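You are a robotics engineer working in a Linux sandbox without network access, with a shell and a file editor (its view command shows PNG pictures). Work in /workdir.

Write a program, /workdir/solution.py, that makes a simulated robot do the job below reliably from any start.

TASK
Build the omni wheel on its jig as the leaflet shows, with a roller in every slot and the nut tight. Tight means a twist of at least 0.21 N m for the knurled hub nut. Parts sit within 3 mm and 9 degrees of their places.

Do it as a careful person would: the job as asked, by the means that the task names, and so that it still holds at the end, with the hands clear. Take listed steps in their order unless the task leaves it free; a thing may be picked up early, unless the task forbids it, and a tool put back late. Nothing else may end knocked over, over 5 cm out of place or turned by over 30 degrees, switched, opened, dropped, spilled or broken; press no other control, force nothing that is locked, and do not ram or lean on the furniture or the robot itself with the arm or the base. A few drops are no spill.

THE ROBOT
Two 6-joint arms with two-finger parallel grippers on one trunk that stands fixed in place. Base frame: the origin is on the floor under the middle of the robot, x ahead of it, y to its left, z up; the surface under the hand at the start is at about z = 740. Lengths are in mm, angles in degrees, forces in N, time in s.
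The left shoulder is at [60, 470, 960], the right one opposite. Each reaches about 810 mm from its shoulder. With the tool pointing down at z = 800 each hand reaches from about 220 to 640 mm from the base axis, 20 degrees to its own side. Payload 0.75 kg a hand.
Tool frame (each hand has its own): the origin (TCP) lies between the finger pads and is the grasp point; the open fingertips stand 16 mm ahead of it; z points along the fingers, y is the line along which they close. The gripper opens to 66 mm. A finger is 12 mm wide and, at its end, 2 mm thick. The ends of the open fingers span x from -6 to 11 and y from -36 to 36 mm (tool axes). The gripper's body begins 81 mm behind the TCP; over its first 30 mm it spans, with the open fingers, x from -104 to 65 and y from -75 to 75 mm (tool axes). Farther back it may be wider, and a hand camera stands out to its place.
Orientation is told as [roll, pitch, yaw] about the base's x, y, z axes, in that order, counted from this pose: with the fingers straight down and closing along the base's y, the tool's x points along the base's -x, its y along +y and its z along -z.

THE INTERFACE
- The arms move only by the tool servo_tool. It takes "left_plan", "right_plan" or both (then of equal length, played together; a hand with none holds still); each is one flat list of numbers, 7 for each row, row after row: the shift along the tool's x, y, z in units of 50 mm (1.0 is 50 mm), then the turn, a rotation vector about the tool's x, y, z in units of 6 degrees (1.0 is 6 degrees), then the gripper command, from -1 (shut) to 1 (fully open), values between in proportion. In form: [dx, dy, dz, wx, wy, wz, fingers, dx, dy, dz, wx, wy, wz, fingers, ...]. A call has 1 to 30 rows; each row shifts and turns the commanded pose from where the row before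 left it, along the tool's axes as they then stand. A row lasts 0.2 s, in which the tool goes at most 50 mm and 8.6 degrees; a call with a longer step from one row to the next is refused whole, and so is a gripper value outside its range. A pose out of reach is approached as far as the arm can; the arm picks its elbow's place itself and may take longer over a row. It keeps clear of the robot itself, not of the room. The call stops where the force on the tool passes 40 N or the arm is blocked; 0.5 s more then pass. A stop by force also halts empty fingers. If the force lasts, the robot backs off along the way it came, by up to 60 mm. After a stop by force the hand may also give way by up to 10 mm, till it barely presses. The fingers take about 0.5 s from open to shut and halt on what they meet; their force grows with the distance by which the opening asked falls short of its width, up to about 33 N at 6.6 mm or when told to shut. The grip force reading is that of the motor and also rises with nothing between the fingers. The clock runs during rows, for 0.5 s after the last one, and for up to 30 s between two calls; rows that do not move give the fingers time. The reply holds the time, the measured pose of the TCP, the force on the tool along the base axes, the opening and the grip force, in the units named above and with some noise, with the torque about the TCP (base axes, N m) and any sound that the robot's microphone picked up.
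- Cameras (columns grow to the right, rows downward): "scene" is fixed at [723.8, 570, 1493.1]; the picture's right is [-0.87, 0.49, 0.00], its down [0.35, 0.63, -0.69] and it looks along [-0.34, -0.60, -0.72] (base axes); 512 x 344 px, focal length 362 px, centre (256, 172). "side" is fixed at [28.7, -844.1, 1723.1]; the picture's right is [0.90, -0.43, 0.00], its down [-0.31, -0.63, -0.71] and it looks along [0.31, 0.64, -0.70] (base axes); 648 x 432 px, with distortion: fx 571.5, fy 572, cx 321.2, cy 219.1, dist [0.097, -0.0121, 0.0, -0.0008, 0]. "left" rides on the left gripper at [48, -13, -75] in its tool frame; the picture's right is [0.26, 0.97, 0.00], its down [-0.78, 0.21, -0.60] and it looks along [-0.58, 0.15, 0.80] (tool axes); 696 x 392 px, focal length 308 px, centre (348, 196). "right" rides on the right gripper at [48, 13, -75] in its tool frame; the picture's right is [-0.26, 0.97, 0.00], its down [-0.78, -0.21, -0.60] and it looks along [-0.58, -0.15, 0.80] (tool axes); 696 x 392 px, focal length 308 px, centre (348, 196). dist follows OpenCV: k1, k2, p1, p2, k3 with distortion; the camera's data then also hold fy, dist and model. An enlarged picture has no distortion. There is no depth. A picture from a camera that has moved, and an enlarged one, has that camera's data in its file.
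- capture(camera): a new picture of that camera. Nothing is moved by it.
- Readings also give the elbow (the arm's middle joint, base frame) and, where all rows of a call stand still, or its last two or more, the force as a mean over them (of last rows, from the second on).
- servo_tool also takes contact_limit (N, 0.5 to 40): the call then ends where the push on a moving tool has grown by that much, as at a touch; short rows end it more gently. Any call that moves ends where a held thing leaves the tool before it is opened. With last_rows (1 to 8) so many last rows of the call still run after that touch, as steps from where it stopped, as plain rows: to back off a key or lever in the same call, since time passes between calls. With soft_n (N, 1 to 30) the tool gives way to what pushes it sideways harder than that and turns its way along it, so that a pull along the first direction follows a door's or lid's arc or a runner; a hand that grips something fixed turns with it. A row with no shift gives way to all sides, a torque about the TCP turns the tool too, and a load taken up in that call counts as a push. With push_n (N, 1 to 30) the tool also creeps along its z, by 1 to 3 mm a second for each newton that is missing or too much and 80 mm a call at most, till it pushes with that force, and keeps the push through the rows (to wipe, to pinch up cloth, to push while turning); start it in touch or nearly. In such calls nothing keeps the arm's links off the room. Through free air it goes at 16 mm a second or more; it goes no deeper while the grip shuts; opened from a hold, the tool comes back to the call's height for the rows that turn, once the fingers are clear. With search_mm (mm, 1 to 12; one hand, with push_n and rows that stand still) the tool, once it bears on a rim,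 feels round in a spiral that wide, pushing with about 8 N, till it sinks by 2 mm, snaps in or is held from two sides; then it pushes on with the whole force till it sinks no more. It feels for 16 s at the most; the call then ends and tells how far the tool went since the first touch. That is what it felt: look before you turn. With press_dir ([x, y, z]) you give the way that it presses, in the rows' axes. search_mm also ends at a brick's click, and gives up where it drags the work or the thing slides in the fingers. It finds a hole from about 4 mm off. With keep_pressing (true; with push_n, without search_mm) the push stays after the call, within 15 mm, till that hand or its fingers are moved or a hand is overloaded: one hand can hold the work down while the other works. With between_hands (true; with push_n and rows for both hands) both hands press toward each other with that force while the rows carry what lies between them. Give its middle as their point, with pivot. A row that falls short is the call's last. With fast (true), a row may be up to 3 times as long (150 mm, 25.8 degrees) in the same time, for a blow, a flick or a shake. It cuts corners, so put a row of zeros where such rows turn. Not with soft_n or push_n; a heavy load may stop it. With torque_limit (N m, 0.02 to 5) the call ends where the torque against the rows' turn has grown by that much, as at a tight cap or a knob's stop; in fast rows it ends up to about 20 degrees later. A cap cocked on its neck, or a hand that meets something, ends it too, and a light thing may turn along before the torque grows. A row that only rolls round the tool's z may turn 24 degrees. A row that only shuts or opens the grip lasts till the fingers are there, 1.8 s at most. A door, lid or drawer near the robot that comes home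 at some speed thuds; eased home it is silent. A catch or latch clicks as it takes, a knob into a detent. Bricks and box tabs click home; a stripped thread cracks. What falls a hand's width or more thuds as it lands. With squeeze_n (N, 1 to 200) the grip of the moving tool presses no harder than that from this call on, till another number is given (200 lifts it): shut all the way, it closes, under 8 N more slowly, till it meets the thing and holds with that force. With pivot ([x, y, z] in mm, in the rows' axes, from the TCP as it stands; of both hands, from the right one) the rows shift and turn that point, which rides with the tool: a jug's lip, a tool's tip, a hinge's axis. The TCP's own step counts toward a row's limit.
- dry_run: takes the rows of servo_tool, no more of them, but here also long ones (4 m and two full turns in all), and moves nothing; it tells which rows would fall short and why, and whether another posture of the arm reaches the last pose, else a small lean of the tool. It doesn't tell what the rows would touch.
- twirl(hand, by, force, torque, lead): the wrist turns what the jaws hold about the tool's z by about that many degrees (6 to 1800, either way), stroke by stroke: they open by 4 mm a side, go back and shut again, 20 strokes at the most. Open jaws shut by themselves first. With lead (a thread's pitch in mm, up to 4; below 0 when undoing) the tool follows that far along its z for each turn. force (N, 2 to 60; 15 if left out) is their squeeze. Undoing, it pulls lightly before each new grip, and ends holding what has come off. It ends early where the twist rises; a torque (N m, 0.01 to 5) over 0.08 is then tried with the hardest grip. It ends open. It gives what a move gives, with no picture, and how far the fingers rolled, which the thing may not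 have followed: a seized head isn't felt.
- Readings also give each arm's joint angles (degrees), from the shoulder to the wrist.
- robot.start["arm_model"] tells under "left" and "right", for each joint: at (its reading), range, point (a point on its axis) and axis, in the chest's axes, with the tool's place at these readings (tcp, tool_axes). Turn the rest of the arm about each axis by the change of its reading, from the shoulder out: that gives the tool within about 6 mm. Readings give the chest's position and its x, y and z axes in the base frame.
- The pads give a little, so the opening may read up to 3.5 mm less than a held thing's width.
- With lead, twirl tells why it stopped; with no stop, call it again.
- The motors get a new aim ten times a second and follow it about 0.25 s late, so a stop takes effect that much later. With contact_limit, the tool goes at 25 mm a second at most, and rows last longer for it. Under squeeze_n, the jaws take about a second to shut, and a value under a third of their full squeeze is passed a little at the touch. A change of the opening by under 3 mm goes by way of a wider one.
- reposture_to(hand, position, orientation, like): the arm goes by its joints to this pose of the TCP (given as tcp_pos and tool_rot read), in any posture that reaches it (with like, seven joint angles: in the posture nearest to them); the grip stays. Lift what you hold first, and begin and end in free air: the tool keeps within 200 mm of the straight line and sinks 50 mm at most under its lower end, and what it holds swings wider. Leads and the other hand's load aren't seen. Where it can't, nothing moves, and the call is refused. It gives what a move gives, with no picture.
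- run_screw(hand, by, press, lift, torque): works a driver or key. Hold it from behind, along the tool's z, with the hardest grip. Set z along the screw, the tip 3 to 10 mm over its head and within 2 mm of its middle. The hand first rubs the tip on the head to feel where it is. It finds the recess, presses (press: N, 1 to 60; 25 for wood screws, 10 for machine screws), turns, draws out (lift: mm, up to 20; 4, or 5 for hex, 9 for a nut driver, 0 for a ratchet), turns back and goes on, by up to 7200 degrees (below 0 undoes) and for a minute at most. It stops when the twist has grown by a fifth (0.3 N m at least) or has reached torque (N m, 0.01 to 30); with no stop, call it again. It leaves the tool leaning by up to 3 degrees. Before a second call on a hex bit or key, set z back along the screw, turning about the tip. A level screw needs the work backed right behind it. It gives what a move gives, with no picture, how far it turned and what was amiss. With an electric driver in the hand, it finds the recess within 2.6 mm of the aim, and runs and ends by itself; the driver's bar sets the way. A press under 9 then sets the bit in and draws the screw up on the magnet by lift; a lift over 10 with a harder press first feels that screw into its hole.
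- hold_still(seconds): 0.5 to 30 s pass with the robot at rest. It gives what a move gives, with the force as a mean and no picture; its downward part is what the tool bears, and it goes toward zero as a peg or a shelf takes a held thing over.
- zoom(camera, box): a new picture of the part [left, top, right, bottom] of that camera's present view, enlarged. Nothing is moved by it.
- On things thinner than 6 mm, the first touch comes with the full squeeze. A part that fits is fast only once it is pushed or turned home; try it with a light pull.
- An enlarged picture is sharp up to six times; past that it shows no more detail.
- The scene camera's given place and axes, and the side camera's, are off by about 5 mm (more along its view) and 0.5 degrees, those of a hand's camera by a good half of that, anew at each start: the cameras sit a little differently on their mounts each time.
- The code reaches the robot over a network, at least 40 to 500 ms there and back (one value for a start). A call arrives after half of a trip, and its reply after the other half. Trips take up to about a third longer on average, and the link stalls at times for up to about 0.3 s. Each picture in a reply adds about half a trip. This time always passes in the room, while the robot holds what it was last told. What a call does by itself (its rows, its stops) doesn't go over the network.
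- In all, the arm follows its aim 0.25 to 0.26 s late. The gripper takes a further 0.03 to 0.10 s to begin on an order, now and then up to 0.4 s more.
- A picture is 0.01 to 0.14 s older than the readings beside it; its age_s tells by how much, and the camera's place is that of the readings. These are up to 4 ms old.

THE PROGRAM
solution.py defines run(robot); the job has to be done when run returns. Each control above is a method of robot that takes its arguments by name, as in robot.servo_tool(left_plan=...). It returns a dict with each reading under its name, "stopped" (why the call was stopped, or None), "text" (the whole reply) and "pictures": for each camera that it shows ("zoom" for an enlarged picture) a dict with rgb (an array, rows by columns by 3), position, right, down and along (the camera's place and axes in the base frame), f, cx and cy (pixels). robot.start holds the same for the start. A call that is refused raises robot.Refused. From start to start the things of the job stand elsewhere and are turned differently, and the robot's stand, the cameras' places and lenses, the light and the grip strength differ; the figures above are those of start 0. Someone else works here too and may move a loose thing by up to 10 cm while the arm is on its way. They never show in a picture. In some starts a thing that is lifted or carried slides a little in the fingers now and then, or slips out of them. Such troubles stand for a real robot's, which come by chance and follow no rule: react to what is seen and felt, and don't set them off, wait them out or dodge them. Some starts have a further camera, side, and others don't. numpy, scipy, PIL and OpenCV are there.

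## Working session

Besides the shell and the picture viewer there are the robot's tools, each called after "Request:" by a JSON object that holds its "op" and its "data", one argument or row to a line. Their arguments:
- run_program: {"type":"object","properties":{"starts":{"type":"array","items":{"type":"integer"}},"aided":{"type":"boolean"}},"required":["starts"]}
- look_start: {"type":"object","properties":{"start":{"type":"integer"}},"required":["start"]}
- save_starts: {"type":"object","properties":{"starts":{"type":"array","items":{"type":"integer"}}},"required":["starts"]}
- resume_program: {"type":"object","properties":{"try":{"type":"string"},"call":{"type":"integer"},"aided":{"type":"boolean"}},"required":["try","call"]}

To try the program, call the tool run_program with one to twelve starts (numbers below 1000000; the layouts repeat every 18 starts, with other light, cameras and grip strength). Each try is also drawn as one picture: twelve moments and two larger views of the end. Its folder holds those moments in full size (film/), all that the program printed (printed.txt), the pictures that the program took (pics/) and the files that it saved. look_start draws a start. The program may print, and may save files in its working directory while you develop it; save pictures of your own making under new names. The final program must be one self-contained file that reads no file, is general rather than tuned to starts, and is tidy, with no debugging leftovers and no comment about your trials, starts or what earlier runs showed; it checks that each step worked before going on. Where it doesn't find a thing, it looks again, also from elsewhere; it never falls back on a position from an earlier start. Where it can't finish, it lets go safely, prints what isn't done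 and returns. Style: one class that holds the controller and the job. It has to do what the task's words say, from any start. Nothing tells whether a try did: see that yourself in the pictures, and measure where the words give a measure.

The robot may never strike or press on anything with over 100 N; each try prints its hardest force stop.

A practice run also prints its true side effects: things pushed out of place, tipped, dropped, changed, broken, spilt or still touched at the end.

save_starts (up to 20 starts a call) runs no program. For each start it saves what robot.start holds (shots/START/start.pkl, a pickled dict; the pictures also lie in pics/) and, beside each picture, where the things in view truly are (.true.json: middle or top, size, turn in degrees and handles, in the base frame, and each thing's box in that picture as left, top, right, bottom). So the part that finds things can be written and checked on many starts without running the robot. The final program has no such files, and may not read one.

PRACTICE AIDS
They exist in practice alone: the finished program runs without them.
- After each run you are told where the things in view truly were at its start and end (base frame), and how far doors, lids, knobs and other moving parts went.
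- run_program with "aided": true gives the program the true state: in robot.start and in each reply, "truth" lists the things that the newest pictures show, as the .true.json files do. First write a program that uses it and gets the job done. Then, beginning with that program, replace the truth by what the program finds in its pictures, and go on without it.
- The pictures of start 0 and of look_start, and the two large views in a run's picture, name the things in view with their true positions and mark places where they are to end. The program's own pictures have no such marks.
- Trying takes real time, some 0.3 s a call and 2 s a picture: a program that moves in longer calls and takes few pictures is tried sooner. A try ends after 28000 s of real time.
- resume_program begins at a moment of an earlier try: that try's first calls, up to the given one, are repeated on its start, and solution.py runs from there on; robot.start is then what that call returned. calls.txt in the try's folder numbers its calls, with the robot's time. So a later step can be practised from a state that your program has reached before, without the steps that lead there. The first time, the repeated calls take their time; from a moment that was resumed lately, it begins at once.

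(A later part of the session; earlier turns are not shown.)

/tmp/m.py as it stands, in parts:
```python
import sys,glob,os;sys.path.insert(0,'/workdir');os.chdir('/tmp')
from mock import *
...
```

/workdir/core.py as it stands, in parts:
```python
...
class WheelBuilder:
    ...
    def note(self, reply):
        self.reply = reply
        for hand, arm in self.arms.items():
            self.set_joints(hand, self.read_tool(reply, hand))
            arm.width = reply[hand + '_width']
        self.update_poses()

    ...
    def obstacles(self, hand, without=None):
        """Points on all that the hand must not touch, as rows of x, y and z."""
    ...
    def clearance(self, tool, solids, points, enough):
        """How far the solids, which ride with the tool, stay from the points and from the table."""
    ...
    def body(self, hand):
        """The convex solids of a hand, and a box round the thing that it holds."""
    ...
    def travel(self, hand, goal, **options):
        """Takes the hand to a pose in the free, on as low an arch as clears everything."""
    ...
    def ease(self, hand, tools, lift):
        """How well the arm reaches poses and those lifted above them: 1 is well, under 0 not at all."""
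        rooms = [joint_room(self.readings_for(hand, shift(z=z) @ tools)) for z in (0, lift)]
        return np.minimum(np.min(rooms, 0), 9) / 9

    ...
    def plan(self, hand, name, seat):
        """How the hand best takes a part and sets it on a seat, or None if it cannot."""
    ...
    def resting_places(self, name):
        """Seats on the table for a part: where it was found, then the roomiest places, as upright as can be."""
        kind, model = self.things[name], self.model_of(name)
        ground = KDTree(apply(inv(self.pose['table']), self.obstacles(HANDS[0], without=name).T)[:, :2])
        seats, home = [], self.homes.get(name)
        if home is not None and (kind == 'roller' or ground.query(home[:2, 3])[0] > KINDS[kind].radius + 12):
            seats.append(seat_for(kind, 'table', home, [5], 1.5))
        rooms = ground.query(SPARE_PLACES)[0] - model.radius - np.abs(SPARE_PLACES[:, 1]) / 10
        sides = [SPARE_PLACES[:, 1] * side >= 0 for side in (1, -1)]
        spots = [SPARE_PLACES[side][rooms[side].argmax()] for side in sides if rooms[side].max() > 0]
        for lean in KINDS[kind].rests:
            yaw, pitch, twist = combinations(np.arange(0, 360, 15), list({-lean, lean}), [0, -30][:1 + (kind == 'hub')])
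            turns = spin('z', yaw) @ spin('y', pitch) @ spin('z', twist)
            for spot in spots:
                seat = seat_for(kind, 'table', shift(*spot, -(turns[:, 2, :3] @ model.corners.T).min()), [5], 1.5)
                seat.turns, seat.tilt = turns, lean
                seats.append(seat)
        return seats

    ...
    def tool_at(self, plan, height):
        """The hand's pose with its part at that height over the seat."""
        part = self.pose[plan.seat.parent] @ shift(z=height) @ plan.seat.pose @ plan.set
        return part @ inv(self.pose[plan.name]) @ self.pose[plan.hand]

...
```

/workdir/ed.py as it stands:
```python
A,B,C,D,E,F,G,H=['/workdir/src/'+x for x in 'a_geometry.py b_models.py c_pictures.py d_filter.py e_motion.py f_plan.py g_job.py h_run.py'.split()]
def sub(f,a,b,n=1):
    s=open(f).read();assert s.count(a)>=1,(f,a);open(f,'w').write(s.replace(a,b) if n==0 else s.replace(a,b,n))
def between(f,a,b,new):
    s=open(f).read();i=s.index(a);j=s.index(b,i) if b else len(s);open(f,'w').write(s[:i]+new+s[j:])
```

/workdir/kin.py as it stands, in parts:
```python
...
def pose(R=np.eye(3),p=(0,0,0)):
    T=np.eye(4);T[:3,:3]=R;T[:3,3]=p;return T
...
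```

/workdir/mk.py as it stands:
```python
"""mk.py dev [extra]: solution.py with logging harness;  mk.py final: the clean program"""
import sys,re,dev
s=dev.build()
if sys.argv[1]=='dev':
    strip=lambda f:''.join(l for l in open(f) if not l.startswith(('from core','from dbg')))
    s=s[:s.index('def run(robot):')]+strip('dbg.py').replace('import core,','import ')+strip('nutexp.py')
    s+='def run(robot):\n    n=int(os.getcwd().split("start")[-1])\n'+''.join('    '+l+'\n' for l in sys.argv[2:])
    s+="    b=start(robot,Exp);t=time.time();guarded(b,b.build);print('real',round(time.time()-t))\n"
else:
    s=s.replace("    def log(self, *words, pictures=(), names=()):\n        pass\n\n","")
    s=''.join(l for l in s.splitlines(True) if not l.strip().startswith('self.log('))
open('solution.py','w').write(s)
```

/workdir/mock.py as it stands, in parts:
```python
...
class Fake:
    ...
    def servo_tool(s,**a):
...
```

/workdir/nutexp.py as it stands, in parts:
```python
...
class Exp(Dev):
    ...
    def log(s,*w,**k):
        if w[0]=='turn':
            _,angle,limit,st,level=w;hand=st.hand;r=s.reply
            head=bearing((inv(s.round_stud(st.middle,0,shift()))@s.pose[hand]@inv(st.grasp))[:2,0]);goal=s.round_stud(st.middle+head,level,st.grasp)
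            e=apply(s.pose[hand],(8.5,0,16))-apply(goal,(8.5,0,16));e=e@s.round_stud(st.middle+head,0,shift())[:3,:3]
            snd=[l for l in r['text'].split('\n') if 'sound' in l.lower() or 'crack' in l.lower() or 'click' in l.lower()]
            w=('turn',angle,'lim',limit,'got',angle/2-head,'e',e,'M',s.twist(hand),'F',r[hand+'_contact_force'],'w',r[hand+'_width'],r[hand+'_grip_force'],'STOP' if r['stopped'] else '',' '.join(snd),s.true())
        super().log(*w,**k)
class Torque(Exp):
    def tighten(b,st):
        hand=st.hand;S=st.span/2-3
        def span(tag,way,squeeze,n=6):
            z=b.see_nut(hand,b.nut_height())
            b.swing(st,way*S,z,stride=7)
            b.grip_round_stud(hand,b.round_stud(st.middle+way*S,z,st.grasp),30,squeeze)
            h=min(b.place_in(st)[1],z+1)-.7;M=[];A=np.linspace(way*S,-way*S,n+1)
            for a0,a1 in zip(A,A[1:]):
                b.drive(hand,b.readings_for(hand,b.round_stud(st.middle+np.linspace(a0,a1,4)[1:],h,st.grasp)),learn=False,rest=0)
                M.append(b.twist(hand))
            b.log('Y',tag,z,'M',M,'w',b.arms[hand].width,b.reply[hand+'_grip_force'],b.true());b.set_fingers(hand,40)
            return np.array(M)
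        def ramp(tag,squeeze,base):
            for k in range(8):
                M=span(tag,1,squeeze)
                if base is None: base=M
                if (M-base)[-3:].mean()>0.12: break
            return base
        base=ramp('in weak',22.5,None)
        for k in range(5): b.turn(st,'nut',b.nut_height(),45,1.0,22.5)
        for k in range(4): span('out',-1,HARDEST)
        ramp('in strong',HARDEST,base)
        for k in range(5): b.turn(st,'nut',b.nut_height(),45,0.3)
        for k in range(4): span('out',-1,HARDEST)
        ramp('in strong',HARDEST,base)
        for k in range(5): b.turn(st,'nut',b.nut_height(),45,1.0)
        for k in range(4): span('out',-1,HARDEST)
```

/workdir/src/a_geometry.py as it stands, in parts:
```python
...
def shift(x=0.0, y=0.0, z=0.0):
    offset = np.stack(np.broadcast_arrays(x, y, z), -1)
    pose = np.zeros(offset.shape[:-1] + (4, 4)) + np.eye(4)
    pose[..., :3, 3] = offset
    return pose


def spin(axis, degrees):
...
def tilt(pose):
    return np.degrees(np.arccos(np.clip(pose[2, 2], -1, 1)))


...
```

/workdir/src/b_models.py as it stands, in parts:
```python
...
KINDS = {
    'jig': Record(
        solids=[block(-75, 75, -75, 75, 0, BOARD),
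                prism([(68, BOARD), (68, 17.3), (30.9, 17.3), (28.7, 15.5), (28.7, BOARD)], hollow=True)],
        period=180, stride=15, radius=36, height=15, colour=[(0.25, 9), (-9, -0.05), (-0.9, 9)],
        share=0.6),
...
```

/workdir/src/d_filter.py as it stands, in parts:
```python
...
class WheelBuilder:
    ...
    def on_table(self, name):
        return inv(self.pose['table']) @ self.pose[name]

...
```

```bash
cd /workdir && cat > /tmp/e3.py <<'EOF'
import sys;sys.path.insert(0,'/workdir')
from ed import *
sub(F,"""        seats, home = [], self.homes.get(name)
        if home is not None and (kind == 'roller' or ground.query(home[:2, 3])[0] > KINDS[kind].radius + 12):
""","""        seats, home = [], self.homes.get(name, self.on_table(name))
        vacant = kind == 'roller' or ground.query(home[:2, 3])[0] > KINDS[kind].radius + 12
        if vacant and norm((home - self.on_table(name))[:3, 3]) > 20:
""")
s=open('/workdir/nutexp.py').read();s=s[:s.index('class Torque')]
s+='''class Drop(Exp):
    kinds=('hub','slotted plate','spoked plate','collar','nut');times=1
    def close_wheel(s): s.closed=True
    def bring_over(s,plan):
        kind=plan.seat.kind;hand=plan.hand;key=('drop',plan.seat.label)
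        if plan.seat.parent!='table' and kind in s.kinds and s.tries[key]<s.times:
            s.tries[key]+=1
            rng=np.random.default_rng([int(os.getcwd().split("start")[-1]),s.robot.n])
            held=inv(s.pose[plan.name])@s.pose[hand];goal=s.tool_at(plan,plan.seat.gates[0]+10)@inv(held)
            here=s.pose[plan.name][:3,3];along=rng.choice([rng.uniform(0.1,0.9),rng.uniform(0.85,1.05)])
            tip={'hub':75,'nut':80,'collar':70}.get(kind,15)*rng.choice([0,1,1])
            for k in range(300):
                p=here+(goal[:3,3]-here)*along+[*rng.normal(0,6,2),5+k/6]
                tool=shift(*p)@spin('z',rng.uniform(0,360))@spin('y',tip*(1-k/400))@spin('z',rng.uniform(0,360))@held
                if s.ease(hand,tool,0)>0.5 and abs(tool[2,1])<0.3 and s.clearance(tool,s.body(hand),s.obstacles(hand),15)>12: break
            else: tool=goal@held
            s.travel(hand,tool)
            s.log('DROP',plan.name,s.on_table(plan.name)[:3,3],tilt(s.on_table(plan.name)))
            for g in (1,1,1,1),(-1,-1,-1):
                s.note(s.robot.servo_tool(**{hand+'_plan':[v for x in g for v in (0,0,0,0,0,0,x)]}))
            raise s.Setback('induced drop')
        super().bring_over(plan)
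'''
open('/workdir/nutexp.py','w').write(s)
EOF
python3 /tmp/e3.py && python3 mk.py dev "Exp=Drop" "keep=[s for s in SEATS if s.kind=='roller'][0:12:3]" "SEATS[:]=[s for s in SEATS if s.kind!='roller'] if n%4 else SEATS[:2]+keep" "Drop.kinds=Drop.kinds if n%4 else ('roller','hub')" && python3 -c "import solution" && python3 -W ignore /tmp/m.py | tail -2
```

```text
The wheel is built and its nut is tight.
841.4000000000427 True
```

Request:
{"op": "run_program", "data": {
  "starts": [52,53,54,55,56,57,58,59,61,62],
  "aided": true
}}

```text
start 52: the program ran to its end; ended at 471 s after 183 calls; force stops 0; side effects: none; picture: runs/029_start52/film.png
truly, at the start (base frame, mm): hexagon hub middle [416.0, -2.0, 773.0], turned -42.0 degrees; slotted plate middle [603.0, 182.0, 748.0], turned -100.0 degrees; spoked plate middle [636.0, -177.0, 750.0], turned -102.0 degrees; clamp collar middle [428.0, 143.0, 744.0], turned -68.0 degrees; rubber roller middle [423.0, 322.0, 756.0], turned -88.0 degrees; rubber roller middle [425.0, 274.0, 756.0], turned -88.0 degrees; rubber roller middle [427.0, 226.0, 756.0], turned -88.0 degrees; rubber roller middle [479.0, 324.0, 756.0], turned -88.0 degrees; rubber roller middle [481.0, 276.0, 756.0], turned -88.0 degrees; rubber roller middle [483.0, 228.0, 756.0], turned -88.0 degrees; rubber roller middle [431.0, -254.0, 756.0], turned -90.0 degrees; rubber roller middle [431.0, -302.0, 756.0], turned -90.0 degrees; rubber roller middle [431.0, -350.0, 756.0], turned -90.0 degrees; rubber roller middle [487.0, -254.0, 756.0], turned -90.0 degrees; rubber roller middle [487.0, -302.0, 756.0], turned -90.0 degrees; rubber roller middle [487.0, -350.0, 756.0], turned -90.0 degrees
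truly, at the end (base frame, mm): hexagon hub middle [565.0, 0.0, 782.0], turned 30.0 degrees; slotted plate middle [566.0, 0.0, 767.0], turned -150.0 degrees; spoked plate middle [636.0, -177.0, 750.0], turned -102.0 degrees; clamp collar middle [428.0, 143.0, 744.0], turned -68.0 degrees; rubber roller middle [423.0, 322.0, 756.0], turned -88.0 degrees; rubber roller middle [425.0, 274.0, 756.0], turned -88.0 degrees; rubber roller middle [427.0, 226.0, 756.0], turned -88.0 degrees; rubber roller middle [479.0, 324.0, 756.0], turned -88.0 degrees; rubber roller middle [481.0, 276.0, 756.0], turned -88.0 degrees; rubber roller middle [483.0, 228.0, 756.0], turned -88.0 degrees; rubber roller middle [431.0, -254.0, 756.0], turned -90.0 degrees; rubber roller middle [432.0, -302.0, 756.0], turned -90.0 degrees; rubber roller middle [468.0, -298.0, 756.0], turned 92.0 degrees; rubber roller middle [488.0, -254.0, 756.0], turned -90.0 degrees; rubber roller middle [488.0, -302.0, 756.0], turned -90.0 degrees; rubber roller middle [489.0, -350.0, 756.0], turned -90.0 degrees
Setback: induced drop
Setback: induced drop
Setback: no roller is to be had
Setback: no roller is to be had
Setback: no roller is to be had
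Setback: no roller is to be had
Setback: no roller is to be had
Setback: no roller is to be had
Setback: no roller is to be had
Setback: no roller is to be had
Setback: no roller is to be had
Setback: no roller is to be had
Setback: no roller is to be had
Not done: mounting the roller at 0 degrees, mounting the roller at -90 degrees, mounting the roller at 90 degrees, mounting the roller at 240 degrees, tightening the nut on a wheel that stands true
real 829

start 53: the program ran to its end; ended at 1346 s after 578 calls; force stops 0; side effects: ow collar on the floor; picture: runs/029_start53/film.png
truly, at the start (base frame, mm): hexagon hub middle [518.0, -186.0, 773.0], turned -44.0 degrees; slotted plate middle [637.0, 141.0, 748.0], turned -96.0 degrees; spoked plate middle [636.0, -168.0, 750.0], turned -94.0 degrees; clamp collar middle [516.0, 95.0, 744.0], turned -117.0 degrees; rubber roller middle [406.0, 346.0, 756.0], turned -91.0 degrees; rubber roller middle [405.0, 298.0, 756.0], turned -91.0 degrees; rubber roller middle [405.0, 250.0, 756.0], turned -91.0 degrees; rubber roller middle [462.0, 345.0, 756.0], turned -91.0 degrees; rubber roller middle [461.0, 297.0, 756.0], turned -91.0 degrees; rubber roller middle [461.0, 249.0, 756.0], turned -91.0 degrees; rubber roller middle [377.0, -237.0, 756.0], turned -82.0 degrees; rubber roller middle [384.0, -284.0, 756.0], turned -82.0 degrees; rubber roller middle [391.0, -332.0, 756.0], turned -82.0 degrees; rubber roller middle [433.0, -229.0, 756.0], turned -82.0 degrees; rubber roller middle [439.0, -277.0, 756.0], turned -82.0 degrees; rubber roller middle [446.0, -324.0, 756.0], turned -82.0 degrees
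truly, at the end (base frame, mm): hexagon hub middle [565.0, -1.0, 782.0], turned -150.0 degrees; slotted plate middle [565.0, -1.0, 767.0], turned -95.0 degrees; spoked plate middle [564.0, -1.0, 785.0], turned -36.0 degrees; clamp collar middle [863.0, 666.0, 4.0], turned 10.0 degrees; rubber roller middle [406.0, 346.0, 756.0], turned -91.0 degrees; rubber roller middle [405.0, 298.0, 756.0], turned -91.0 degrees; rubber roller middle [405.0, 250.0, 756.0], turned -91.0 degrees; rubber roller middle [462.0, 345.0, 756.0], turned -91.0 degrees; rubber roller middle [461.0, 297.0, 756.0], turned -91.0 degrees; rubber roller middle [461.0, 249.0, 756.0], turned -91.0 degrees; rubber roller middle [377.0, -237.0, 756.0], turned -82.0 degrees; rubber roller middle [384.0, -284.0, 756.0], turned -82.0 degrees; rubber roller middle [391.0, -332.0, 756.0], turned -82.0 degrees; rubber roller middle [433.0, -229.0, 756.0], turned -82.0 degrees; rubber roller middle [439.0, -277.0, 756.0], turned -82.0 degrees; rubber roller middle [446.0, -324.0, 756.0], turned -82.0 degrees
Setback: induced drop
Setback: the hub does not sit in its place
Setback: induced drop
Setback: induced drop
Setback: the spoked plate does not sit in its place
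Setback: the spoked plate is no longer where it was
Setback: induced drop
Setback: no collar is to be had
Setback: no collar is to be had
Setback: no collar is to be had
Setback: no collar is to be had
Setback: no collar is to be had
Setback: no collar is to be had
Setback: no collar is to be had
Setback: no collar is to be had
Setback: no collar is to be had
Setback: no collar is to be had
Setback: no collar is to be had
Not done: mounting the collar, mounting the nut, tightening the nut on a wheel that stands true
real 1699

start 54: the program ran to its end; ended at 744 s after 377 calls; force stops 0; side effects: none; picture: runs/029_start54/film.png
truly, at the start (base frame, mm): hexagon hub middle [530.0, -151.0, 773.0], turned -61.0 degrees; slotted plate middle [632.0, 239.0, 748.0], turned -87.0 degrees; spoked plate middle [648.0, -215.0, 750.0], turned -104.0 degrees; clamp collar middle [387.0, 38.0, 744.0], turned -128.0 degrees; rubber roller middle [393.0, 314.0, 756.0], turned -130.0 degrees; rubber roller middle [363.0, 277.0, 756.0], turned -130.0 degrees; rubber roller middle [332.0, 240.0, 756.0], turned -130.0 degrees; rubber roller middle [437.0, 278.0, 756.0], turned -130.0 degrees; rubber roller middle [406.0, 241.0, 756.0], turned -130.0 degrees; rubber roller middle [375.0, 204.0, 756.0], turned -130.0 degrees; rubber roller middle [445.0, -241.0, 756.0], turned -116.0 degrees; rubber roller middle [424.0, -285.0, 756.0], turned -116.0 degrees; rubber roller middle [403.0, -328.0, 756.0], turned -116.0 degrees; rubber roller middle [495.0, -266.0, 756.0], turned -116.0 degrees; rubber roller middle [474.0, -309.0, 756.0], turned -116.0 degrees; rubber roller middle [454.0, -352.0, 756.0], turned -116.0 degrees
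truly, at the end (base frame, mm): hexagon hub middle [565.0, 0.0, 782.0], turned 30.0 degrees; slotted plate middle [565.0, 0.0, 767.0], turned 150.0 degrees; spoked plate middle [566.0, -1.0, 785.0], turned -30.0 degrees; clamp collar middle [566.0, 0.0, 799.0], turned -54.0 degrees; rubber roller middle [393.0, 314.0, 756.0], turned -130.0 degrees; rubber roller middle [363.0, 277.0, 756.0], turned -130.0 degrees; rubber roller middle [332.0, 240.0, 756.0], turned -130.0 degrees; rubber roller middle [437.0, 278.0, 756.0], turned -130.0 degrees; rubber roller middle [406.0, 241.0, 756.0], turned -130.0 degrees; rubber roller middle [375.0, 204.0, 756.0], turned -130.0 degrees; rubber roller middle [445.0, -241.0, 756.0], turned -116.0 degrees; rubber roller middle [424.0, -285.0, 756.0], turned -116.0 degrees; rubber roller middle [403.0, -328.0, 756.0], turned -116.0 degrees; rubber roller middle [495.0, -266.0, 756.0], turned -116.0 degrees; rubber roller middle [474.0, -309.0, 756.0], turned -116.0 degrees; rubber roller middle [454.0, -352.0, 756.0], turned -116.0 degrees
Setback: induced drop
Setback: the hub does not sit in its place
Setback: induced drop
Setback: induced drop
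Setback: the spoked plate does not sit in its place
Setback: induced drop
Setback: the collar does not sit in its place
Setback: induced drop
Setback: the nut does not sit in its place
Setback: the nut is no longer where it was
Setback: no nut is to be had
Setback: no nut is to be had
Setback: no nut is to be had
Setback: no nut is to be had
Setback: the nut is no longer where it was
Setback: no nut is to be had
Setback: no nut is to be had
Setback: the nut is no longer where it was
Setback: no nut is to be had
Setback: no nut is to be had
Not done: mounting the nut, tightening the nut on a wheel that stands true
real 1118

start 55: the program ran to its end; ended at 660 s after 301 calls; force stops 0; side effects: none; picture: runs/029_start55/film.png
truly, at the start (base frame, mm): hexagon hub middle [428.0, -129.0, 773.0], turned -112.0 degrees; slotted plate middle [628.0, 200.0, 748.0], turned -78.0 degrees; spoked plate middle [648.0, -189.0, 750.0], turned -95.0 degrees; clamp collar middle [468.0, 49.0, 744.0], turned -93.0 degrees; rubber roller middle [415.0, 299.0, 756.0], turned -72.0 degrees; rubber roller middle [430.0, 253.0, 756.0], turned -72.0 degrees; rubber roller middle [445.0, 208.0, 756.0], turned -72.0 degrees; rubber roller middle [468.0, 316.0, 756.0], turned -72.0 degrees; rubber roller middle [483.0, 271.0, 756.0], turned -72.0 degrees; rubber roller middle [498.0, 225.0, 756.0], turned -72.0 degrees; rubber roller middle [435.0, -243.0, 756.0], turned -90.0 degrees; rubber roller middle [435.0, -291.0, 756.0], turned -90.0 degrees; rubber roller middle [435.0, -339.0, 756.0], turned -90.0 degrees; rubber roller middle [491.0, -243.0, 756.0], turned -90.0 degrees; rubber roller middle [491.0, -291.0, 756.0], turned -90.0 degrees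; rubber roller middle [491.0, -339.0, 756.0], turned -90.0 degrees
truly, at the end (base frame, mm): hexagon hub middle [565.0, 0.0, 782.0], turned -33.0 degrees; slotted plate middle [565.0, 0.0, 767.0], turned -93.0 degrees; spoked plate middle [565.0, 0.0, 785.0], turned 60.0 degrees; clamp collar middle [565.0, 1.0, 799.0], turned 129.0 degrees; rubber roller middle [415.0, 299.0, 756.0], turned -72.0 degrees; rubber roller middle [430.0, 253.0, 756.0], turned -72.0 degrees; rubber roller middle [445.0, 208.0, 756.0], turned -72.0 degrees; rubber roller middle [468.0, 316.0, 756.0], turned -72.0 degrees; rubber roller middle [483.0, 271.0, 756.0], turned -72.0 degrees; rubber roller middle [498.0, 225.0, 756.0], turned -72.0 degrees; rubber roller middle [435.0, -243.0, 756.0], turned -90.0 degrees; rubber roller middle [435.0, -291.0, 756.0], turned -90.0 degrees; rubber roller middle [435.0, -339.0, 756.0], turned -90.0 degrees; rubber roller middle [491.0, -243.0, 756.0], turned -90.0 degrees; rubber roller middle [491.0, -291.0, 756.0], turned -90.0 degrees; rubber roller middle [491.0, -339.0, 756.0], turned -90.0 degrees
Setback: induced drop
Setback: the hub is no longer where it was
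Setback: induced drop
Setback: induced drop
Setback: induced drop
Setback: the collar does not sit in its place
Setback: induced drop
Setback: the nut does not sit in its place
The wheel is built and its nut is tight.
real 973

start 56: the program ran to its end; ended at 976 s after 452 calls; force stops 0; side effects: none; picture: runs/029_start56/film.png
truly, at the start (base frame, mm): hexagon hub middle [441.0, -31.0, 773.0], turned -80.0 degrees; slotted plate middle [631.0, 217.0, 748.0], turned -84.0 degrees; spoked plate middle [643.0, -184.0, 750.0], turned -97.0 degrees; clamp collar middle [415.0, 30.0, 744.0], turned -108.0 degrees; rubber roller middle [431.0, 313.0, 756.0], turned -109.0 degrees; rubber roller middle [416.0, 267.0, 756.0], turned -109.0 degrees; rubber roller middle [401.0, 222.0, 756.0], turned -109.0 degrees; rubber roller middle [484.0, 295.0, 756.0], turned -109.0 degrees; rubber roller middle [469.0, 249.0, 756.0], turned -109.0 degrees; rubber roller middle [454.0, 204.0, 756.0], turned -109.0 degrees; rubber roller middle [391.0, -257.0, 756.0], turned -67.0 degrees; rubber roller middle [410.0, -301.0, 756.0], turned -67.0 degrees; rubber roller middle [428.0, -345.0, 756.0], turned -67.0 degrees; rubber roller middle [442.0, -235.0, 756.0], turned -67.0 degrees; rubber roller middle [461.0, -279.0, 756.0], turned -67.0 degrees; rubber roller middle [480.0, -323.0, 756.0], turned -67.0 degrees
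truly, at the end (base frame, mm): hexagon hub middle [565.0, 0.0, 782.0], turned -31.0 degrees; slotted plate middle [565.0, 0.0, 767.0], turned -152.0 degrees; spoked plate middle [643.0, -184.0, 750.0], turned -97.0 degrees; clamp collar middle [415.0, 30.0, 744.0], turned -108.0 degrees; rubber roller middle [811.0, 449.0, 750.0], turned 143.0 degrees; rubber roller middle [567.0, 53.0, 771.0], turned 179.0 degrees; rubber roller middle [399.0, 223.0, 756.0], turned -108.0 degrees; rubber roller middle [482.0, 297.0, 756.0], turned -108.0 degrees; rubber roller middle [467.0, 252.0, 756.0], turned -108.0 degrees; rubber roller middle [452.0, 206.0, 756.0], turned -108.0 degrees; rubber roller middle [538.0, -44.0, 771.0], turned -32.0 degrees; rubber roller middle [616.0, -1.0, 771.0], turned -92.0 degrees; rubber roller middle [563.0, -51.0, 771.0], turned -2.0 degrees; rubber roller middle [438.0, -237.0, 756.0], turned -67.0 degrees; rubber roller middle [458.0, -281.0, 756.0], turned -67.0 degrees; rubber roller middle [476.0, -325.0, 756.0], turned -67.0 degrees
Setback: induced drop
Setback: induced drop
Setback: induced drop
Setback: induced drop
Setback: the roller at 90 degrees does not sit in its place
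Setback: induced drop
The wheel is built and its nut is tight.
real 1586

start 57: the program ran to its end; ended at 2225 s after 906 calls; force stops 0; side effects: ow nut is still touched; picture: runs/029_start57/film.png
truly, at the start (base frame, mm): hexagon hub middle [396.0, -118.0, 773.0], turned -99.0 degrees; slotted plate middle [639.0, 201.0, 748.0], turned -103.0 degrees; spoked plate middle [613.0, -157.0, 750.0], turned -93.0 degrees; clamp collar middle [372.0, -4.0, 744.0], turned -57.0 degrees; rubber roller middle [399.0, 305.0, 756.0], turned -64.0 degrees; rubber roller middle [420.0, 261.0, 756.0], turned -64.0 degrees; rubber roller middle [441.0, 218.0, 756.0], turned -64.0 degrees; rubber roller middle [450.0, 329.0, 756.0], turned -64.0 degrees; rubber roller middle [470.0, 286.0, 756.0], turned -64.0 degrees; rubber roller middle [491.0, 242.0, 756.0], turned -64.0 degrees; rubber roller middle [442.0, -206.0, 756.0], turned -90.0 degrees; rubber roller middle [442.0, -254.0, 756.0], turned -90.0 degrees; rubber roller middle [443.0, -302.0, 756.0], turned -90.0 degrees; rubber roller middle [498.0, -205.0, 756.0], turned -90.0 degrees; rubber roller middle [498.0, -253.0, 756.0], turned -90.0 degrees; rubber roller middle [499.0, -301.0, 756.0], turned -90.0 degrees
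truly, at the end (base frame, mm): hexagon hub middle [565.0, 0.0, 782.0], turned -30.0 degrees; slotted plate middle [565.0, 0.0, 767.0], turned -90.0 degrees; spoked plate middle [565.0, -1.0, 785.0], turned 0.0 degrees; clamp collar middle [565.0, 0.0, 799.0], turned -45.0 degrees; rubber roller middle [399.0, 305.0, 756.0], turned -64.0 degrees; rubber roller middle [420.0, 261.0, 756.0], turned -64.0 degrees; rubber roller middle [441.0, 218.0, 756.0], turned -64.0 degrees; rubber roller middle [450.0, 329.0, 756.0], turned -64.0 degrees; rubber roller middle [470.0, 286.0, 756.0], turned -64.0 degrees; rubber roller middle [491.0, 242.0, 756.0], turned -64.0 degrees; rubber roller middle [442.0, -206.0, 756.0], turned -90.0 degrees; rubber roller middle [442.0, -254.0, 756.0], turned -90.0 degrees; rubber roller middle [443.0, -302.0, 756.0], turned -90.0 degrees; rubber roller middle [498.0, -205.0, 756.0], turned -90.0 degrees; rubber roller middle [498.0, -253.0, 756.0], turned -90.0 degrees; rubber roller middle [499.0, -301.0, 756.0], turned -90.0 degrees
Setback: induced drop
Setback: the hub does not sit in its place
Setback: the hub is no longer where it was
Setback: induced drop
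Setback: induced drop
Setback: the spoked plate does not sit in its place
Setback: no spoked plate is to be had
Setback: no spoked plate is to be had
Setback: induced drop
Setback: induced drop
Setback: the nut does not sit in its place
Setback: no nut is to be had
Setback: no nut is to be had
Setback: no nut is to be had
Setback: no nut is to be had
Setback: no nut is to be had
Setback: no nut is to be had
Setback: no nut is to be had
Setback: no nut is to be had
Setback: no nut is to be had
Setback: no nut is to be had
Setback: no nut is to be had
Not done: mounting the nut, tightening the nut on a wheel that stands true
real 3469

start 58: the program ran to its end; ended at 1295 s after 558 calls; force stops 0; side effects: ow collar on the floor; picture: runs/029_start58/film.png
truly, at the start (base frame, mm): hexagon hub middle [375.0, -81.0, 773.0], turned -106.0 degrees; slotted plate middle [637.0, 164.0, 748.0], turned -72.0 degrees; spoked plate middle [644.0, -204.0, 750.0], turned -95.0 degrees; clamp collar middle [482.0, 130.0, 744.0], turned -118.0 degrees; rubber roller middle [400.0, 323.0, 756.0], turned -58.0 degrees; rubber roller middle [425.0, 282.0, 756.0], turned -58.0 degrees; rubber roller middle [451.0, 242.0, 756.0], turned -58.0 degrees; rubber roller middle [447.0, 353.0, 756.0], turned -58.0 degrees; rubber roller middle [473.0, 312.0, 756.0], turned -58.0 degrees; rubber roller middle [498.0, 271.0, 756.0], turned -58.0 degrees; rubber roller middle [474.0, -220.0, 756.0], turned -111.0 degrees; rubber roller middle [457.0, -265.0, 756.0], turned -111.0 degrees; rubber roller middle [439.0, -309.0, 756.0], turned -111.0 degrees; rubber roller middle [526.0, -240.0, 756.0], turned -111.0 degrees; rubber roller middle [509.0, -285.0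, 756.0], turned -111.0 degrees; rubber roller middle [491.0, -330.0, 756.0], turned -111.0 degrees
truly, at the end (base frame, mm): hexagon hub middle [565.0, 0.0, 782.0], turned -92.0 degrees; slotted plate middle [565.0, 0.0, 767.0], turned -93.0 degrees; spoked plate middle [566.0, 0.0, 785.0], turned -34.0 degrees; clamp collar middle [908.0, 761.0, 4.0], turned -164.0 degrees; rubber roller middle [400.0, 323.0, 756.0], turned -58.0 degrees; rubber roller middle [425.0, 282.0, 756.0], turned -58.0 degrees; rubber roller middle [451.0, 242.0, 756.0], turned -58.0 degrees; rubber roller middle [447.0, 353.0, 756.0], turned -58.0 degrees; rubber roller middle [473.0, 312.0, 756.0], turned -58.0 degrees; rubber roller middle [498.0, 271.0, 756.0], turned -58.0 degrees; rubber roller middle [474.0, -220.0, 756.0], turned -111.0 degrees; rubber roller middle [457.0, -265.0, 756.0], turned -111.0 degrees; rubber roller middle [439.0, -309.0, 756.0], turned -111.0 degrees; rubber roller middle [526.0, -240.0, 756.0], turned -111.0 degrees; rubber roller middle [509.0, -285.0, 756.0], turned -111.0 degrees; rubber roller middle [491.0, -330.0, 756.0], turned -111.0 degrees
Setback: induced drop
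Setback: induced drop
Setback: induced drop
Setback: the spoked plate does not sit in its place
Setback: induced drop
Setback: no collar is to be had
Setback: no collar is to be had
Setback: no collar is to be had
Setback: no collar is to be had
Setback: no collar is to be had
Setback: no collar is to be had
Setback: no collar is to be had
Setback: no collar is to be had
Setback: no collar is to be had
Setback: no collar is to be had
Setback: no collar is to be had
Not done: mounting the collar, mounting the nut, tightening the nut on a wheel that stands true
real 1627

start 59: the program ran to its end; ended at 1727 s after 677 calls; force stops 0; side effects: ow nut on the floor; picture: runs/029_start59/film.png
truly, at the start (base frame, mm): hexagon hub middle [501.0, -119.0, 773.0], turned -101.0 degrees; slotted plate middle [638.0, 230.0, 748.0], turned -52.0 degrees; spoked plate middle [632.0, -214.0, 750.0], turned -72.0 degrees; clamp collar middle [419.0, 105.0, 744.0], turned -65.0 degrees; rubber roller middle [433.0, 307.0, 756.0], turned -105.0 degrees; rubber roller middle [420.0, 261.0, 756.0], turned -105.0 degrees; rubber roller middle [408.0, 215.0, 756.0], turned -105.0 degrees; rubber roller middle [487.0, 293.0, 756.0], turned -105.0 degrees; rubber roller middle [474.0, 246.0, 756.0], turned -105.0 degrees; rubber roller middle [462.0, 200.0, 756.0], turned -105.0 degrees; rubber roller middle [400.0, -203.0, 756.0], turned -107.0 degrees; rubber roller middle [386.0, -249.0, 756.0], turned -107.0 degrees; rubber roller middle [372.0, -295.0, 756.0], turned -107.0 degrees; rubber roller middle [453.0, -219.0, 756.0], turned -107.0 degrees; rubber roller middle [439.0, -265.0, 756.0], turned -107.0 degrees; rubber roller middle [426.0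, -311.0, 756.0], turned -107.0 degrees
truly, at the end (base frame, mm): hexagon hub middle [565.0, 0.0, 782.0], turned 30.0 degrees; slotted plate middle [565.0, 0.0, 767.0], turned -148.0 degrees; spoked plate middle [565.0, -1.0, 785.0], turned -148.0 degrees; clamp collar middle [565.0, 0.0, 799.0], turned 46.0 degrees; rubber roller middle [433.0, 307.0, 756.0], turned -105.0 degrees; rubber roller middle [420.0, 261.0, 756.0], turned -105.0 degrees; rubber roller middle [408.0, 215.0, 756.0], turned -105.0 degrees; rubber roller middle [487.0, 293.0, 756.0], turned -105.0 degrees; rubber roller middle [474.0, 246.0, 756.0], turned -105.0 degrees; rubber roller middle [462.0, 200.0, 756.0], turned -105.0 degrees; rubber roller middle [400.0, -203.0, 756.0], turned -107.0 degrees; rubber roller middle [386.0, -249.0, 756.0], turned -107.0 degrees; rubber roller middle [372.0, -295.0, 756.0], turned -107.0 degrees; rubber roller middle [453.0, -219.0, 756.0], turned -107.0 degrees; rubber roller middle [439.0, -265.0, 756.0], turned -107.0 degrees; rubber roller middle [426.0, -311.0, 756.0], turned -107.0 degrees
Setback: induced drop
Setback: induced drop
Setback: induced drop
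Setback: the spoked plate does not sit in its place
Setback: induced drop
Setback: the collar does not sit in its place
Setback: induced drop
Setback: no nut is to be had
Setback: no nut is to be had
Setback: no nut is to be had
Setback: no nut is to be had
Setback: no nut is to be had
Setback: no nut is to be had
Setback: no nut is to be had
Setback: no nut is to be had
Setback: no nut is to be had
Setback: no nut is to be had
Setback: no nut is to be had
Not done: mounting the nut, tightening the nut on a wheel that stands true
real 2239

start 61: the program ran to its end; ended at 1800 s after 625 calls; force stops 0; side effects: none; picture: runs/029_start61/film.png
truly, at the start (base frame, mm): hexagon hub middle [531.0, -91.0, 773.0], turned -44.0 degrees; slotted plate middle [638.0, 171.0, 748.0], turned -95.0 degrees; spoked plate middle [650.0, -163.0, 750.0], turned -110.0 degrees; clamp collar middle [372.0, -2.0, 744.0], turned -97.0 degrees; rubber roller middle [410.0, 315.0, 756.0], turned -93.0 degrees; rubber roller middle [408.0, 267.0, 756.0], turned -93.0 degrees; rubber roller middle [405.0, 219.0, 756.0], turned -93.0 degrees; rubber roller middle [466.0, 313.0, 756.0], turned -93.0 degrees; rubber roller middle [463.0, 265.0, 756.0], turned -93.0 degrees; rubber roller middle [461.0, 217.0, 756.0], turned -93.0 degrees; rubber roller middle [416.0, -237.0, 756.0], turned -106.0 degrees; rubber roller middle [403.0, -283.0, 756.0], turned -106.0 degrees; rubber roller middle [390.0, -330.0, 756.0], turned -106.0 degrees; rubber roller middle [470.0, -252.0, 756.0], turned -106.0 degrees; rubber roller middle [457.0, -298.0, 756.0], turned -106.0 degrees; rubber roller middle [444.0, -345.0, 756.0], turned -106.0 degrees
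truly, at the end (base frame, mm): hexagon hub middle [554.0, -26.0, 769.0], turned 137.0 degrees; slotted plate middle [576.0, -5.0, 782.0], turned -94.0 degrees; spoked plate middle [650.0, -163.0, 750.0], turned -110.0 degrees; clamp collar middle [372.0, -2.0, 744.0], turned -97.0 degrees; rubber roller middle [410.0, 315.0, 756.0], turned -93.0 degrees; rubber roller middle [408.0, 267.0, 756.0], turned -93.0 degrees; rubber roller middle [405.0, 219.0, 756.0], turned -93.0 degrees; rubber roller middle [466.0, 313.0, 756.0], turned -93.0 degrees; rubber roller middle [463.0, 265.0, 756.0], turned -93.0 degrees; rubber roller middle [461.0, 217.0, 756.0], turned -93.0 degrees; rubber roller middle [416.0, -237.0, 756.0], turned -106.0 degrees; rubber roller middle [403.0, -283.0, 756.0], turned -106.0 degrees; rubber roller middle [390.0, -330.0, 756.0], turned -106.0 degrees; rubber roller middle [470.0, -252.0, 756.0], turned -106.0 degrees; rubber roller middle [457.0, -298.0, 756.0], turned -106.0 degrees; rubber roller middle [444.0, -345.0, 756.0], turned -106.0 degrees
Setback: induced drop
Setback: the hub does not sit in its place
Setback: induced drop
Setback: the slotted plate does not sit in its place
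Setback: the slotted plate does not sit in its place
Setback: no slotted plate is to be had
Setback: no slotted plate is to be had
Setback: no slotted plate is to be had
Setback: no slotted plate is to be had
Setback: no slotted plate is to be had
Setback: no slotted plate is to be had
Setback: no slotted plate is to be had
Setback: no slotted plate is to be had
Setback: no slotted plate is to be had
Setback: no slotted plate is to be had
Not done: mounting the slotted plate, mounting the spoked plate, mounting the collar, mounting the nut, tightening the nut on a wheel that stands true
real 2756

start 62: the program ran to its end; ended at 1408 s after 608 calls; force stops 0; side effects: none; picture: runs/029_start62/film.png
truly, at the start (base frame, mm): hexagon hub middle [423.0, -103.0, 773.0], turned -89.0 degrees; slotted plate middle [632.0, 188.0, 748.0], turned -82.0 degrees; spoked plate middle [620.0, -158.0, 750.0], turned -80.0 degrees; clamp collar middle [498.0, 119.0, 744.0], turned -90.0 degrees; rubber roller middle [462.0, 313.0, 756.0], turned -95.0 degrees; rubber roller middle [458.0, 265.0, 756.0], turned -95.0 degrees; rubber roller middle [455.0, 217.0, 756.0], turned -95.0 degrees; rubber roller middle [518.0, 308.0, 756.0], turned -95.0 degrees; rubber roller middle [514.0, 260.0, 756.0], turned -95.0 degrees; rubber roller middle [510.0, 212.0, 756.0], turned -95.0 degrees; rubber roller middle [384.0, -241.0, 756.0], turned -76.0 degrees; rubber roller middle [396.0, -288.0, 756.0], turned -76.0 degrees; rubber roller middle [407.0, -335.0, 756.0], turned -76.0 degrees; rubber roller middle [439.0, -228.0, 756.0], turned -76.0 degrees; rubber roller middle [450.0, -275.0, 756.0], turned -76.0 degrees; rubber roller middle [462.0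, -321.0, 756.0], turned -76.0 degrees
truly, at the end (base frame, mm): hexagon hub middle [565.0, 0.0, 782.0], turned 90.0 degrees; slotted plate middle [565.0, 0.0, 767.0], turned -90.0 degrees; spoked plate middle [565.0, 0.0, 785.0], turned -67.0 degrees; clamp collar middle [565.0, 1.0, 799.0], turned -135.0 degrees; rubber roller middle [462.0, 313.0, 756.0], turned -95.0 degrees; rubber roller middle [458.0, 265.0, 756.0], turned -95.0 degrees; rubber roller middle [455.0, 217.0, 756.0], turned -95.0 degrees; rubber roller middle [518.0, 308.0, 756.0], turned -95.0 degrees; rubber roller middle [514.0, 260.0, 756.0], turned -95.0 degrees; rubber roller middle [510.0, 212.0, 756.0], turned -95.0 degrees; rubber roller middle [384.0, -241.0, 756.0], turned -76.0 degrees; rubber roller middle [396.0, -288.0, 756.0], turned -76.0 degrees; rubber roller middle [407.0, -335.0, 756.0], turned -76.0 degrees; rubber roller middle [439.0, -228.0, 756.0], turned -76.0 degrees; rubber roller middle [450.0, -275.0, 756.0], turned -76.0 degrees; rubber roller middle [462.0, -321.0, 756.0], turned -76.0 degrees
Setback: induced drop
Setback: the hub does not sit in its place
Setback: induced drop
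Setback: induced drop
Setback: induced drop
Setback: the collar does not sit in its place
Setback: induced drop
Setback: no nut is to be had
Setback: no nut is to be had
Setback: no nut is to be had
Setback: no nut is to be had
Setback: no nut is to be had
Setback: no nut is to be had
Setback: no nut is to be had
Setback: no nut is to be had
Setback: no nut is to be had
Setback: no nut is to be had
Setback: no nut is to be had
Not done: mounting the nut, tightening the nut on a wheel that stands true
real 2080
```

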